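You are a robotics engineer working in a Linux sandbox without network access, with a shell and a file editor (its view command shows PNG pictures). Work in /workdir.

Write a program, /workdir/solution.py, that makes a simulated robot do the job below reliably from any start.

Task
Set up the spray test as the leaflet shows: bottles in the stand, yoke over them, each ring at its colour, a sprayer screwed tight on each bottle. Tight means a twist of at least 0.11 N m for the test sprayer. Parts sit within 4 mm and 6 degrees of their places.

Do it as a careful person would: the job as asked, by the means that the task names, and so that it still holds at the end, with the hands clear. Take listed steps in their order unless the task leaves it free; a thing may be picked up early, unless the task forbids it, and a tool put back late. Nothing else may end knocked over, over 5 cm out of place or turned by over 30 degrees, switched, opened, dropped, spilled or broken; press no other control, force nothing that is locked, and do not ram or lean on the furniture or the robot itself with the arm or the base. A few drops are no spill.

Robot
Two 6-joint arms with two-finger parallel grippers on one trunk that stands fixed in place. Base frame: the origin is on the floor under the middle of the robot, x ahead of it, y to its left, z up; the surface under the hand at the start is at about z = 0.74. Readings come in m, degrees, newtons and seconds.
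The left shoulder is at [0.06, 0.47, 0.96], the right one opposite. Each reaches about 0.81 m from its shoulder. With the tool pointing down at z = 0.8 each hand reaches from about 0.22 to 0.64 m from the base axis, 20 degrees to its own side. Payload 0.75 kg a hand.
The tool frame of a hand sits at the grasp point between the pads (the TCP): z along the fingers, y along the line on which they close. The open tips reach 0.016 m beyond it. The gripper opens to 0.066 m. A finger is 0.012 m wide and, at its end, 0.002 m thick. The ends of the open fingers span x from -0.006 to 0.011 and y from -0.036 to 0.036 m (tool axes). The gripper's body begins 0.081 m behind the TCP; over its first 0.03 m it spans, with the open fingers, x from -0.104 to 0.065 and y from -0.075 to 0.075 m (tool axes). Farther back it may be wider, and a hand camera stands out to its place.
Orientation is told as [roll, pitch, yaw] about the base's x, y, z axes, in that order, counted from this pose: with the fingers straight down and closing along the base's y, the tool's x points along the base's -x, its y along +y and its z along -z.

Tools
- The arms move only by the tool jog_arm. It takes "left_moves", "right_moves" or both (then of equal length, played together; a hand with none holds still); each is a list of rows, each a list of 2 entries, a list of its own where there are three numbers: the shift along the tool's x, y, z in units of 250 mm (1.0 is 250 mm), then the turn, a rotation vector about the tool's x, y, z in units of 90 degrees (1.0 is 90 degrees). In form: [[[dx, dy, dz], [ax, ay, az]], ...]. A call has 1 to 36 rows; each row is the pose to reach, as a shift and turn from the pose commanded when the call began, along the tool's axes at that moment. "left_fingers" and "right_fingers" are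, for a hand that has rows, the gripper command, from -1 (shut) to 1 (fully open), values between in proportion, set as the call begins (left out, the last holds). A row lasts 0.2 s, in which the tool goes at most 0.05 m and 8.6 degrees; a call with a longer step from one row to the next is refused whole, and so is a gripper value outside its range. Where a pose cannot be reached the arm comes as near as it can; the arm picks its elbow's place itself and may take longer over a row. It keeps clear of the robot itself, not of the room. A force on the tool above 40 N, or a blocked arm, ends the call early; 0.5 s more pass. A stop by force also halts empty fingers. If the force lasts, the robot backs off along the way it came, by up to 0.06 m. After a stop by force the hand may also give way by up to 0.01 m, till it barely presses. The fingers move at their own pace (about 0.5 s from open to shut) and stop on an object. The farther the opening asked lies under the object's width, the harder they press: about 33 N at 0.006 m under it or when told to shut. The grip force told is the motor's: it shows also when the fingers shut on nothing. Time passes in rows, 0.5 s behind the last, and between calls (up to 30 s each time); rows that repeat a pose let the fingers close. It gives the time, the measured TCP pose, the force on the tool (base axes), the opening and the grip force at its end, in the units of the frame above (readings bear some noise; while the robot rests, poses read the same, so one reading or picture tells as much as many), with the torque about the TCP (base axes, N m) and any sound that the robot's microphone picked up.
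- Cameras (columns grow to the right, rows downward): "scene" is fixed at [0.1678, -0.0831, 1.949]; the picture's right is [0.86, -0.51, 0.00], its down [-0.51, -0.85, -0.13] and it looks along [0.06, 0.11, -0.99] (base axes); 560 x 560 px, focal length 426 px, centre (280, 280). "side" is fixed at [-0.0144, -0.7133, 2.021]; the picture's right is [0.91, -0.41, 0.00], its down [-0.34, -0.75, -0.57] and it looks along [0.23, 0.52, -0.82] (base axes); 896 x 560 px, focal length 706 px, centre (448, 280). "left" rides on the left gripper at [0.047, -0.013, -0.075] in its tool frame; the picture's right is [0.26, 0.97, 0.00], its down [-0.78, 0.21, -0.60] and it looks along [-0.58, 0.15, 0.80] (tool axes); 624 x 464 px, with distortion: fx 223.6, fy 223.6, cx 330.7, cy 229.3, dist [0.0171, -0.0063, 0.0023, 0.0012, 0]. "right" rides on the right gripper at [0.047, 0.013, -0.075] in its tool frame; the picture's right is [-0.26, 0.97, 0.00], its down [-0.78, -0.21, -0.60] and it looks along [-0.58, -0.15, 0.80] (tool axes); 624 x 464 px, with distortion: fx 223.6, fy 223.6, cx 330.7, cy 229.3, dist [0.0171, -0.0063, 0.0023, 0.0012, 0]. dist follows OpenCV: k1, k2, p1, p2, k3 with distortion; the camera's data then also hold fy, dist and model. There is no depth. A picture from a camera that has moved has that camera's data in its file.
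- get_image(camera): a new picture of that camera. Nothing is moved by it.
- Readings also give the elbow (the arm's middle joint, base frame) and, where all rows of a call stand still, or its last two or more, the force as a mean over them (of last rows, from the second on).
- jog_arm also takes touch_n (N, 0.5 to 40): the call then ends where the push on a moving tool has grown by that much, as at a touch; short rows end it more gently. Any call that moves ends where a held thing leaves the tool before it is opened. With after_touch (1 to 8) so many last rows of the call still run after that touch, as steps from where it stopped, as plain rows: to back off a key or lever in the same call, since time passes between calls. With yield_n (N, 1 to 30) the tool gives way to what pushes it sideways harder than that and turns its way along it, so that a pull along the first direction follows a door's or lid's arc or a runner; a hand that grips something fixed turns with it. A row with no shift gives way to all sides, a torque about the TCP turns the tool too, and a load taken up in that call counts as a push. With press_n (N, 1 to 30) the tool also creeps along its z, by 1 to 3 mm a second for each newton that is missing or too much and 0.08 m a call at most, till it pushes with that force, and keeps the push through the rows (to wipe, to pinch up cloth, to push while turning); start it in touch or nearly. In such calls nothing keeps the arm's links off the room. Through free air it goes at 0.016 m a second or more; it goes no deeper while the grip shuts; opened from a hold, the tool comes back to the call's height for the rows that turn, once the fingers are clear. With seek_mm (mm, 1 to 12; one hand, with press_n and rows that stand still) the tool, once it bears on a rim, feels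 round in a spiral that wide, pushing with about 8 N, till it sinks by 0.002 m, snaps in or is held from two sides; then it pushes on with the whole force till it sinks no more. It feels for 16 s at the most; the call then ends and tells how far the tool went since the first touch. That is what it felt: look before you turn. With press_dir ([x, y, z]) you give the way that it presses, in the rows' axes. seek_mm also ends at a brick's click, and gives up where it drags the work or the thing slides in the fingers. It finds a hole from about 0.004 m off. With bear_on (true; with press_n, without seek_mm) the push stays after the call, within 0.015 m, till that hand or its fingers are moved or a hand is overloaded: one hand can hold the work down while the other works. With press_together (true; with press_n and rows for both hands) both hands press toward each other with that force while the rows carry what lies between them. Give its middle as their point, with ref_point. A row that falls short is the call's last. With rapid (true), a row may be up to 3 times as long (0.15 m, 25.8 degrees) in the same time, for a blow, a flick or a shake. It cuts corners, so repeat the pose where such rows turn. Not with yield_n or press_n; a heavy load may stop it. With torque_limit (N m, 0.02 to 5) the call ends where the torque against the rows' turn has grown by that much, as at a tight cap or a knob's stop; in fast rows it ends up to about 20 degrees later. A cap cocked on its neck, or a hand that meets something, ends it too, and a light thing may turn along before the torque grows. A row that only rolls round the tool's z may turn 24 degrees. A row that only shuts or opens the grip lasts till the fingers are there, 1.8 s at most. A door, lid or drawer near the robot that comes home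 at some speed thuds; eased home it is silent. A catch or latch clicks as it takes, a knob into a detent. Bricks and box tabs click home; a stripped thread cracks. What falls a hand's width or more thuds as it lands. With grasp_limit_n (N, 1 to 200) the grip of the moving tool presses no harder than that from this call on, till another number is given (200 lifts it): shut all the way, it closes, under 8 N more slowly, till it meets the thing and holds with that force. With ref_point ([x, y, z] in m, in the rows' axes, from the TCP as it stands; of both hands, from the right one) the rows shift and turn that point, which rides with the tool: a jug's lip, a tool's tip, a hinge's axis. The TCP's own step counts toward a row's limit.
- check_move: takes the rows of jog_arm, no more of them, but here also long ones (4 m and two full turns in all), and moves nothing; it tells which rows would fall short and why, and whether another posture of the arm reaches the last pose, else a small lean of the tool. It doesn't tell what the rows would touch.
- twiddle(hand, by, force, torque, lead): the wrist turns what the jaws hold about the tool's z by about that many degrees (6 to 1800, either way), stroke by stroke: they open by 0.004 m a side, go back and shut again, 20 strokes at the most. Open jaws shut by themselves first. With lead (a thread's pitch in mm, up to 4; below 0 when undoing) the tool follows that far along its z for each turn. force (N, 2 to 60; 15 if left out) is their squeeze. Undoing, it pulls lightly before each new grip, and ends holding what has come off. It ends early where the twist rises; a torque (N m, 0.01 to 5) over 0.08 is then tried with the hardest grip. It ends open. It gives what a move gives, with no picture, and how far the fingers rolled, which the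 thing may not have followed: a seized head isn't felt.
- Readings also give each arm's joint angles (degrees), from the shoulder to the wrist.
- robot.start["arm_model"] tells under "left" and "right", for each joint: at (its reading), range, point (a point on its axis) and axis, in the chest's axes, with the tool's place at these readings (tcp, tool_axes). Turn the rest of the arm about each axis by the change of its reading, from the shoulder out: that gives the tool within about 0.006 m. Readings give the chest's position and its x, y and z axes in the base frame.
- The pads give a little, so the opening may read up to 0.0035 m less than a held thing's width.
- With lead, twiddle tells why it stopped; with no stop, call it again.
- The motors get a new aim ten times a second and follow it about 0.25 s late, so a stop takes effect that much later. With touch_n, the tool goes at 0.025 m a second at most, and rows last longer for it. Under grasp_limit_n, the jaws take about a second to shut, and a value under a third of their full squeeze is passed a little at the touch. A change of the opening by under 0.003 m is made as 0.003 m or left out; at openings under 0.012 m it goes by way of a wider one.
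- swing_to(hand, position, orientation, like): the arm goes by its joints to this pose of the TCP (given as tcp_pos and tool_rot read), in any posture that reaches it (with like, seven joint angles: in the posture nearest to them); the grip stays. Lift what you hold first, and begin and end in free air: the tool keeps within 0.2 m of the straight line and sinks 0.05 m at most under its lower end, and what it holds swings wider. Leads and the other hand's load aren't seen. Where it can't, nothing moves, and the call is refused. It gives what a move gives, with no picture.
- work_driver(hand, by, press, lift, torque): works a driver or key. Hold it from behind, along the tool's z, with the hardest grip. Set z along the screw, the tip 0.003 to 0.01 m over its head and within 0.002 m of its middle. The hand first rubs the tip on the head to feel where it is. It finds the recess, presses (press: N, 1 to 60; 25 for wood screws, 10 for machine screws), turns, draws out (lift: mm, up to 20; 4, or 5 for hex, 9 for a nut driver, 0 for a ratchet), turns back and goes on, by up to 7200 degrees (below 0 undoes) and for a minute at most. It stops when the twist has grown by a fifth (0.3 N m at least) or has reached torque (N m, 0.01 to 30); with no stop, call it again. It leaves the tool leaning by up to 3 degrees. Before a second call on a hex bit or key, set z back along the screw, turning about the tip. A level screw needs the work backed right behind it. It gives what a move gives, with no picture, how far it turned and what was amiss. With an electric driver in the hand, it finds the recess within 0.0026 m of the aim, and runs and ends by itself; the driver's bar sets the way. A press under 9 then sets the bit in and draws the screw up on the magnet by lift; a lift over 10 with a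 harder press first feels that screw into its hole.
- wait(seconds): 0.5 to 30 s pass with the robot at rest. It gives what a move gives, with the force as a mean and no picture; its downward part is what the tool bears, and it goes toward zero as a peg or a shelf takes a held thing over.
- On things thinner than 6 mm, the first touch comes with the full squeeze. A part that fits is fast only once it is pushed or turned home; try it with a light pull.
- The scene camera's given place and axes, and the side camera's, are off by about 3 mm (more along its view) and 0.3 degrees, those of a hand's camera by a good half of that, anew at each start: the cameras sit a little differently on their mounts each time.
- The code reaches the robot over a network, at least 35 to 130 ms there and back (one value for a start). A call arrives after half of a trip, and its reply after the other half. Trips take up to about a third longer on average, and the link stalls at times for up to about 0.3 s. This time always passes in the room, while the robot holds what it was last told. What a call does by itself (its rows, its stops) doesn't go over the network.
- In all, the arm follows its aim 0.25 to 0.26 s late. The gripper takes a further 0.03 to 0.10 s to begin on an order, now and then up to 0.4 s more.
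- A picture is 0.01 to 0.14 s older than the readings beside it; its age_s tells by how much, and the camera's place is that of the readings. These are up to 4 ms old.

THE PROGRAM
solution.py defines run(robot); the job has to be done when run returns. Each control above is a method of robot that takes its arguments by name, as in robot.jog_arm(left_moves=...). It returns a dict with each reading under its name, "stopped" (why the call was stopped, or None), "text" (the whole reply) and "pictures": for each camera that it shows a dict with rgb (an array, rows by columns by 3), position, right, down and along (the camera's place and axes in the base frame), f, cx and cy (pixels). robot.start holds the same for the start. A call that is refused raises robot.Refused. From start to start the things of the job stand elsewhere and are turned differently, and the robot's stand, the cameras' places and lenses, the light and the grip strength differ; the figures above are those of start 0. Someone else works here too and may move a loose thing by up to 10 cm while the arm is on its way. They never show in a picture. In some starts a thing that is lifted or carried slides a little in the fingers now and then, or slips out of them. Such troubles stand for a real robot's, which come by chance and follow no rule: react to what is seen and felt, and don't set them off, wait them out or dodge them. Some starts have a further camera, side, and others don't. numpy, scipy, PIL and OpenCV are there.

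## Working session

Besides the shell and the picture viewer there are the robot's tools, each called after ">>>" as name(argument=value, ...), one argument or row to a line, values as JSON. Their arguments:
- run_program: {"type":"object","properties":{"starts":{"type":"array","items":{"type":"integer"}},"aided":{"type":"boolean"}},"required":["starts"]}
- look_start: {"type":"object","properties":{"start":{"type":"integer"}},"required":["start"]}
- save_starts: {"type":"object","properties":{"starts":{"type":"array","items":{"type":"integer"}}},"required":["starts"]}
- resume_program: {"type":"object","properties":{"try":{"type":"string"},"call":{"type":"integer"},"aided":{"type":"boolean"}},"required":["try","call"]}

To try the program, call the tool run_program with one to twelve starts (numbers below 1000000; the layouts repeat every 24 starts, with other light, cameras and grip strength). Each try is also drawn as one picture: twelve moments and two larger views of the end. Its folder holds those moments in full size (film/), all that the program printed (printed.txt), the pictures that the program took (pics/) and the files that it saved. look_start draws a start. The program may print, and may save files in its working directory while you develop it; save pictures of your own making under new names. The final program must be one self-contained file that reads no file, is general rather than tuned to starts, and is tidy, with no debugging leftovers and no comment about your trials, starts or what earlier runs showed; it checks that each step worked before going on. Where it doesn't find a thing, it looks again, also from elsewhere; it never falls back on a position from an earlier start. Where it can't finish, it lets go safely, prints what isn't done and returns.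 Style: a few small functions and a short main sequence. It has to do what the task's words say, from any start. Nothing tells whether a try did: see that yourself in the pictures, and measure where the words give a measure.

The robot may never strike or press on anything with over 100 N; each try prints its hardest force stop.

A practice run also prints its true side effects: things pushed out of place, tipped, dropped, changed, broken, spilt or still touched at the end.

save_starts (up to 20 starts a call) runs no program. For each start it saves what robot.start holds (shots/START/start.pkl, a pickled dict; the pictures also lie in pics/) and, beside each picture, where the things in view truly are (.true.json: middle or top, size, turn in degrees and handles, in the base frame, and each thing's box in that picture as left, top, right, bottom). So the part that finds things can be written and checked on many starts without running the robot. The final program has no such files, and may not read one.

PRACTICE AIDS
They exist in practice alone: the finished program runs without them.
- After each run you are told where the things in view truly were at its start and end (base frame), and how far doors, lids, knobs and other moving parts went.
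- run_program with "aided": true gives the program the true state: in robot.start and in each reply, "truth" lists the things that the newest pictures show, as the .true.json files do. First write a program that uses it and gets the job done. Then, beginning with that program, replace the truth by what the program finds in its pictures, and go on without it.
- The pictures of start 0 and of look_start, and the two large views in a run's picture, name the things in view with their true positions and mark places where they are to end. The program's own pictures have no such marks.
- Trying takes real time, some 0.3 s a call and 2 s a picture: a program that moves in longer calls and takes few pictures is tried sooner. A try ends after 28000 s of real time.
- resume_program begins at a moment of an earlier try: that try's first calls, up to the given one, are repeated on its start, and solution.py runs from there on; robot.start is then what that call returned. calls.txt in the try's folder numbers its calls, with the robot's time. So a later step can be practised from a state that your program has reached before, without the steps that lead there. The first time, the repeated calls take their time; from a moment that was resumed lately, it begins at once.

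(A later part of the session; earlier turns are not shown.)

View /workdir/tmp/m.png

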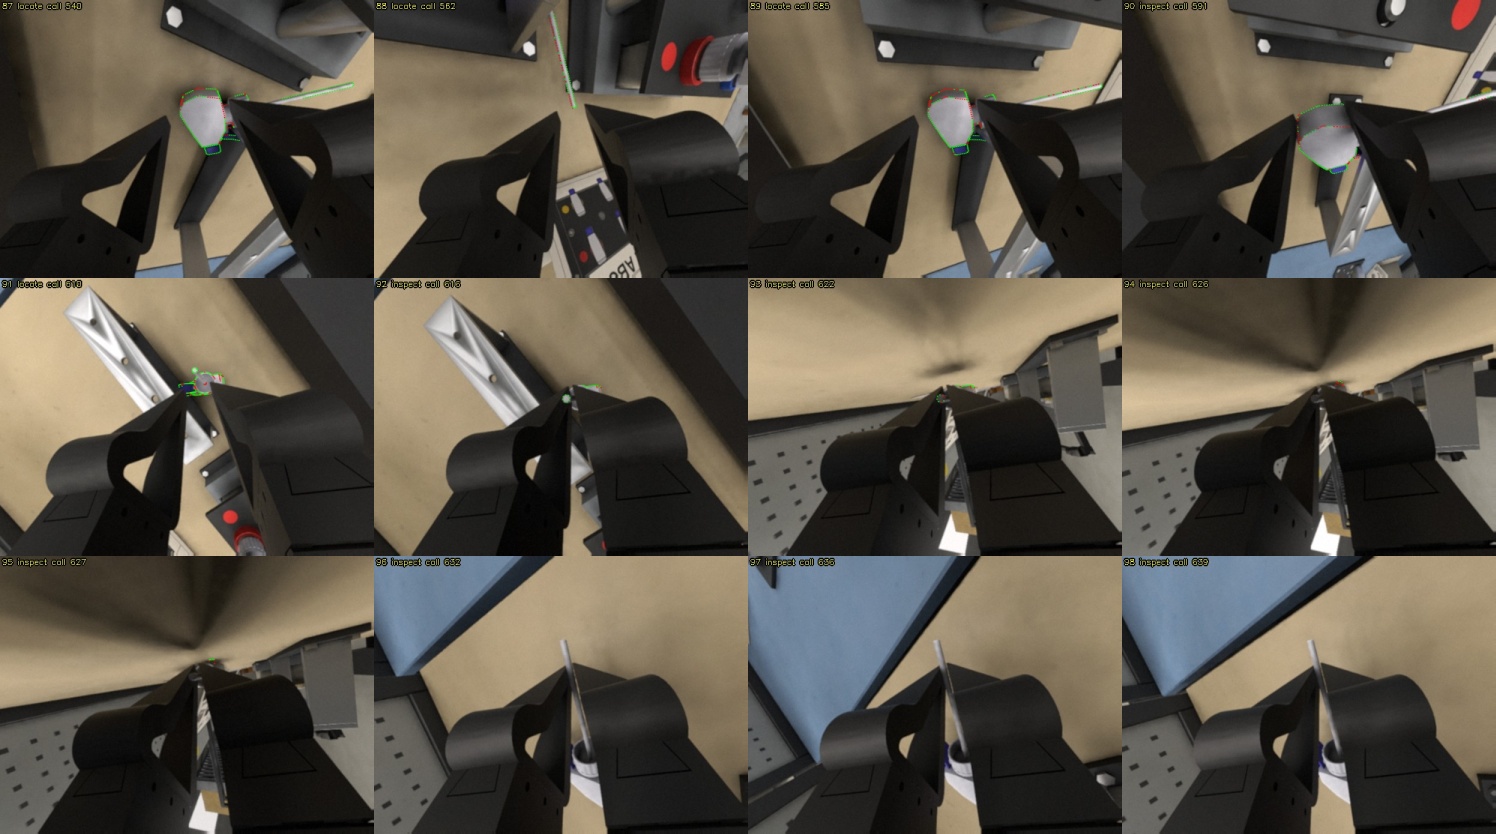

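```bash
cd /workdir; wc -l src/*.py; ls runs | tail -12
```

```text
  129 src/a_core.py
  131 src/b_shapes.py
  283 src/c_vision.py
  250 src/d_arm.py
  211 src/e_cell.py
  130 src/f_find.py
  252 src/g_plan.py
  268 src/h_move.py
  101 src/i_screw.py
  133 src/j_main.py
 1888 total
024_start22
024_start23
025_start1
025_start6
026_start11
026_start3
026_start7
026_start8
027_start26
027_start38
027_start42
027_start44
```

```bash
cd /workdir; cat src/a_core.py src/b_shapes.py
```

```text
import itertools
from contextlib import suppress

import cv2
import numpy as np
from scipy.spatial import cKDTree
from scipy.spatial.transform import Rotation

cv2.setNumThreads(1)
rad, deg, norm, inv = np.radians, np.degrees, np.linalg.norm, np.linalg.inv
X, Y, Z = np.eye(3)
TABLE = 0.74
rng = np.random.default_rng(1)


class Setback(Exception):
    """A step did not go as planned; the parts have to be looked at anew."""


# ---------------------------------------------------------------- poses (4 x 4 matrices, or stacks of them)

def pose(p=(0, 0, 0), R=np.eye(3)):
    M = np.zeros(np.broadcast_shapes(np.shape(p)[:-1], np.shape(R)[:-2]) + (4, 4))
    M[..., :3, :3], M[..., :3, 3], M[..., 3, 3] = R, p, 1
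    return M


def shift(x=0.0, y=0.0, z=0.0):
    return pose(np.stack(np.broadcast_arrays(x, y, z), -1))


def turn(axis, angle):
    """Pose that turns by angle (rad) about the axis 0, 1 or 2."""
    M = pose(np.zeros(np.shape(angle) + (3,)))
    i, j = (axis + 1) % 3, (axis + 2) % 3
    M[..., i, i] = M[..., j, j] = np.cos(angle)
    M[..., j, i] = np.sin(angle)
    M[..., i, j] = -M[..., j, i]
    return M


def gap(A, B):
    """Shift and rotation vector, in the room's axes, that take pose A to pose B."""
    R = B[..., :3, :3] @ A[..., :3, :3].swapaxes(-1, -2)
    return np.concatenate([B[..., :3, 3] - A[..., :3, 3], Rotation.from_matrix(R).as_rotvec()], -1)


def nudge(M, v):
    """The pose M shifted and turned about its own origin, in the room's axes."""
    return pose(M[..., :3, 3] + v[..., :3], Rotation.from_rotvec(v[..., 3:]).as_matrix() @ M[..., :3, :3])


def carry(M, points):
    offset = M[..., None, :3, 3] if M.ndim > 2 else M[:3, 3]
    return np.asarray(points) @ M[..., :3, :3].swapaxes(-1, -2) + offset


def unit(v):
    return v / (norm(v, axis=-1, keepdims=True) + 1e-12)


def wrap(angle, period=2 * np.pi):
    return (angle + period / 2) % period - period / 2


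def heading(M):
    return np.arctan2(M[..., 1, 0], M[..., 0, 0])


def lean(M):
    return np.arccos(np.clip(M[..., 2, 2], -1, 1))


def grid(*axes):
    """Every combination of the given values, as one flat array for each axis."""
    return [a.ravel() for a in np.meshgrid(*axes, indexing='ij')]


DOWN = turn(1, np.pi)


def hand_pose(p, yaw=0.0, tilt=0.0):
    """Tool pose at p: fingers down, then tipped by tilt toward the direction yaw."""
    return pose(p) @ turn(2, yaw) @ turn(1, -tilt) @ DOWN


# ---------------------------------------------------------------- kinematics of the right arm; the left is its mirror image

SHOULDER = np.array([0.06, -0.47, 0.96])
UPPER_ARM, CROOK, FOREARM, HAND = 0.30585, rad(11.227), 0.3, 0.1997
LIMITS = rad([[-95, 120], [-85, 66], [28, 168], [-165, 165], [12, 119], [-168, 168]])
AXES = (2, 1, 1, 0, 1, 0)
LINKS = (pose(SHOULDER), pose(), turn(1, CROOK) @ shift(z=UPPER_ARM) @ turn(1, -CROOK - np.pi / 2), shift(FOREARM), pose(), pose())
FLANGE = shift(HAND) @ turn(1, np.pi / 2)


def chain(q):
    """The six joint frames and the tool frame."""
    M, frames = pose(), []
    for link, axis, angle in zip(LINKS, AXES, np.moveaxis(q, -1, 0)):
        M = M @ link @ turn(axis, angle)
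        frames.append(M)
    return np.array(frames + [M @ FLANGE])


def posture(M):
    """Joint angles for a tool pose, with the elbow up and the wrist bent forward; NaN where out of reach."""
    R = M[..., :3, :3] @ FLANGE[:3, :3].T
    x, y, z = np.moveaxis(M[..., :3, 3] - R[..., 0] * HAND - SHOULDER, -1, 0)
    cosine = (x * x + y * y + z * z - UPPER_ARM ** 2 - FOREARM ** 2) / (2 * UPPER_ARM * FOREARM)
    bend, waist = np.arccos(np.where(np.abs(cosine) < 1, cosine, np.nan)), np.arctan2(y, x)
    upper = np.arctan2(np.hypot(x, y), z) - np.arctan2(FOREARM * np.sin(bend), UPPER_ARM + FOREARM * np.cos(bend))
    W = (turn(1, np.pi / 2 - upper - bend) @ turn(2, -waist))[..., :3, :3] @ R
    return np.stack([waist, upper - CROOK, bend + CROOK, np.arctan2(W[..., 1, 0], -W[..., 2, 0]),
                     np.arccos(np.clip(W[..., 0, 0], -1, 1)), np.arctan2(W[..., 0, 1], W[..., 0, 2])], -1)


def friction_band(q):
    """Middle and half width of the band in which sag and friction leave each joint, counted from its command."""
    frames = chain(q)
    upper, fore = np.sin(q[1] + CROOK), np.cos(q[1] + q[2] - np.pi / 2)
    along = frames[6, :3, 2]
    out = along @ frames[0, :3, 0]
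    roll, pitch = (np.cross(along, -Z) @ frames[k, :3, AXES[k]] for k in (3, 4))
    rising = np.array([-0.22, -0.28 + 0.42 * upper + 0.21 * fore + 0.15 * out, -0.97 + 0.9 * fore,
                       -0.16 + 0.75 * roll, -0.21 + 0.3 * pitch, -0.33])
    falling = np.array([0.18, 1.55 + 1.74 * upper + 0.1 * fore + 0.12 * out, 0.23 + 0.63 * fore,
                        0.13 + 0.75 * roll, 0.21 + 0.3 * pitch, 0.2])
    return rad(rising + falling) / 2, rad(falling - rising) / 2
from a_core import *


# ---------------------------------------------------------------- shapes (written in mm)

def outline(a, b, r, z=0.0, n=6):
    """Rectangle of half sides a and b with corners of radius r at height z; a circle where a = b = r."""
    t = (np.arange(4 * n) + 0.5) * np.pi / 2 / n
    corners = np.c_[np.cos(t), np.sin(t)]
    return np.c_[np.sign(corners) * [a - r, b - r] + corners * r * 2 / (1 + np.cos(t[0])), z + 0 * t]


def lathe(*profile, at=(0, 0), n=6):
    return np.array([outline(r, r, r, z, n) for r, z in profile]) + [*at, 0]


def box(a, b, low, high, at=(0, 0)):
    return np.array([outline(a, b, 0, z, 1) for z in (low, high)]) + [*at, 0]


def bar(*sections):
    """Solid through rectangles, each given by (x, z) of two opposite sides and its half width."""
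    return np.array([[(x0, -w, z0), (x0, w, z0), (x1, w, z1), (x1, -w, z1)] for x0, z0, x1, z1, w in sections], float)


def skin(rings):
    """Outward-facing triangles of the solid that runs through these outlines."""
    a, b = rings[:-1], np.roll(rings, -1, 1)[:-1]
    c, d = np.roll(rings, -1, 1)[1:], rings[1:]
    faces = [np.stack(f, -2).reshape(-1, 3, 3) for f in ((a, b, c), (a, c, d))]
    if not np.allclose(rings[0], rings[-1]):
        faces += [np.stack(np.broadcast_arrays(r[0], r[1:-1], r[2:]), 1) for r in (rings[0][::-1], rings[-1])]
    faces = np.concatenate(faces)
    return faces if np.linalg.det(faces).sum() > 0 else faces[:, ::-1]


def normals(faces):
    return np.cross(faces[:, 1] - faces[:, 0], faces[:, 2] - faces[:, 0])


def spread_along(a, b, step):
    n = max(1, round(norm(b - a) / step))
    return a + (b - a) * ((np.arange(n) + 0.5) / n)[:, None]


def sprinkle(faces, step):
    """Evenly spread points on triangles."""
    area = norm(normals(faces), axis=1) / 2
    n = int(6 * area.sum() / step ** 2) + 8
    k = rng.choice(len(faces), n, p=area / area.sum())
    points = np.einsum('nk,nkd->nd', rng.dirichlet([1, 1, 1], n), faces[k])
    return points[np.unique(np.floor(points / step + 0.5) @ [1, 1e3, 1e6], return_index=True)[1]]


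class Shape:
    """Coloured solids, with lines and coloured spots drawn on their upper faces; a spot of no colour is a hole."""

    def __init__(self, solids, lines=(), spots=(), step=0.004):
        self.solids = [skin(rings / 1000) for rings, _ in solids]
        self.faces = np.concatenate(self.solids)
        rows = [row for faces in self.solids for row in self.folds(faces, 0.7 * step)]
        for line, drawn in [*((line, True) for line in lines), *spots]:
            for a, b in zip(line / 1000, np.roll(line / 1000, -1, 0)):
                wall = Z if drawn else np.cross(Z, unit(b - a))
                rows += [(p, unit(b - a), Z, wall, X * bool(drawn)) for p in spread_along(a, b, 0.7 * step)]
        self.edges = rng.permutation(np.array(rows))
        patches = [sprinkle(faces, step) for faces in self.solids]
        self.points = np.concatenate(patches)
        self.colours = np.repeat([colour for _, colour in solids], [len(patch) for patch in patches]).astype('U8')
        for rim, colour in spots:
            self.colours[self.within(rim)] = colour
        self.cut([rim for rim, colour in spots if not colour])
        self.middle = (self.faces.min((0, 1)) + self.faces.max((0, 1))) / 2
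        self.radius = norm(self.faces - self.middle, axis=2).max()
        self.palette = sorted(set(self.colours) - {''})
        groups = [rng.permutation(self.points[self.colours == colour]) for colour in self.palette]
        sizes = np.sqrt([len(group) for group in groups])
        groups = [group[:int(130 * size / sizes.sum())] for group, size in zip(groups, sizes)] or [np.zeros((0, 3))]
        self.probes = np.concatenate(groups), np.repeat(np.arange(len(groups)), [len(group) for group in groups])

    def within(self, rim):
        return np.all(np.cross(np.roll(rim, -1, 0) - rim, self.points[:, None] * 1000 - rim)[..., 2] > 0, 1)

    def cut(self, rims):
        for rim in rims:
            outside = ~self.within(rim)
            self.points, self.colours = self.points[outside], self.colours[outside]

    @staticmethod
    def folds(faces, step):
        """Points on the edges: place, direction, both faces' normals, and X where the edge is sharp."""
        sides = {}
        for face, normal in zip(faces.round(7), unit(normals(faces))):
            for a, b in zip(face, np.roll(face, 1, 0)):
                sides.setdefault(frozenset((tuple(a), tuple(b))), []).append(normal)
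        for ends, pair in sides.items():
            if len(ends) == len(pair) == 2 and pair[0] @ pair[1] < 0.997:
                a, b = np.array(sorted(ends))
                for p in spread_along(a, b, step):
                    yield p, unit(b - a), *pair, X * (pair[0] @ pair[1] < 0.6)


LANES = {'blue': (54, 54), 'red': (54, -54), 'green': (-54, 54), 'yellow': (-54, -54)}

STAND = Shape([(box(86, 112, 8, 34), 'grey'), (box(86, 132, 0, 8), 'dark')]
              + [(lathe((9, 34), (9, 93.3), (r, 93.3), (r, 106), at=(0, y), n=3), '') for r, y in ((3.7, 100), (5.6, -100))],
              [outline(23, 23, 0, 32, 1) + [x, y, 0] for x, y in LANES.values()])
STAND.cut([outline(25, 25, 0, 0, 1) + [x, y, 0] for x, y in LANES.values()])
RACK = Shape([(box(22, 115, 106, 112), ''), (box(26, 135, 0, 8), 'dark')] + [(box(22, 3, 8, 106, (0, y)), '') for y in (112, -112)])
RACK.cut([outline(8, 8, 8) + [0, y, 0] for y in (-84, -28, 28, 84)])
LEAFLET = Shape([(bar((-95.5, 0, -93, 0, 210), (54, 265, 56, 264, 210)), 'pale'), (box(95, 210, 0, 1), '')], step=0.008)
BOTTLE = Shape([(np.array([*(outline(a, a, r, z) for a, r, z in ((20.8, 7, 0), (22, 7, 3), (22, 7, 70), (19.9, 9, 76))),
                           *lathe((13.35, 81.5), (13.25, 110), (12.35, 111.5), (12.35, 114))]), 'pale')], [outline(10.3, 10.3, 10.3, 114)])
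YOKE = Shape([(box(81.8, 111.7, 0, 6), 'dark'), (lathe((6, 6), (6, 18), (10, 18), (10, 38), (8.3, 40), n=4), '')],
             spots=[(outline(r, r, r, 6) + [0, y, 0], '') for r, y in ((5.2, 100), (6.9, -100))]
             + [(outline(15.2, 15.2, 15.2, 6) + [x, y, 0], '') for x, y in LANES.values()]
             + [(outline(9.8, 9.8, 9.8, 6) + [x, np.sign(y) * 92.3, 0], colour) for colour, (x, y) in LANES.items()])
RINGS = {colour: Shape([(lathe((18.5, 0), (18.5, 10), (14.75, 10), (14.75, 0), (18.5, 0)), colour)], step=0.003) for colour in LANES}
SPRAYER = Shape([(bar(*((x, low, x, high, w) for x, low, high, w in (
    (-30.6, 43.7, 44.3, 10.4), (-27.2, 34.7, 60.4, 12), (-23.8, 25.4, 62, 12.7), (-18.4, 25.2, 64.6, 13.6), (-6, 24.4, 62, 13.8),
    (9.8, 25.6, 58.6, 13.5), (21, 31.3, 56.2, 11.7), (29, 34, 54.7, 10.3)))), 'white'),
    (lathe((15.7, 0), (15.7, 15.8), (9.2, 15.8), (9.2, 24.5)), 'white'),
    (lathe((2, -95), (2, 0), n=2), 'white'),
    (np.array([outline(9.1, 9.1, 4.1, x, 2) for x in (31, 44)])[..., ::-1] + [0, 0, 43.8], 'purple'),
    (bar((19.7, 29, 25.4, 31, 7.3), (23.9, 17, 29, 19, 7.3), (29.8, 8, 33.3, 11, 7.3), (35.5, 2.3, 40.6, 3.7, 7.3)), 'purple')], step=0.003)
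FINGER = Shape([(np.array([[(x0, y0, z), (x1, y0, z), (x1, y1, z), (x0, y1, z)] for z, x0, x1, y0, y1 in (
    (16, -5, 10, -1, 4), (0, -9, 12, 0, 10), (-25, -19, 19, 2, 23), (-58, -31, 31, 4, 31), (-77, -32, 32, 4, 31))], float), '')], step=0.03)
PALM = Shape([(box(33, 78, -112, -79, (-2, 0)), ''), (box(34, 32, -215, -112), ''), (box(44, 24, -145, -98, (-75, 0)), ''),
              (box(22, 28, -135, -92, (52, 0)), '')], step=0.03)
LIMB = Shape([(box(45, 55, -30, 330), '')], step=0.05)
PLATFORM = Shape([(box(210, 606, 767, 830, (-33, 0)), '')], step=0.1)
```

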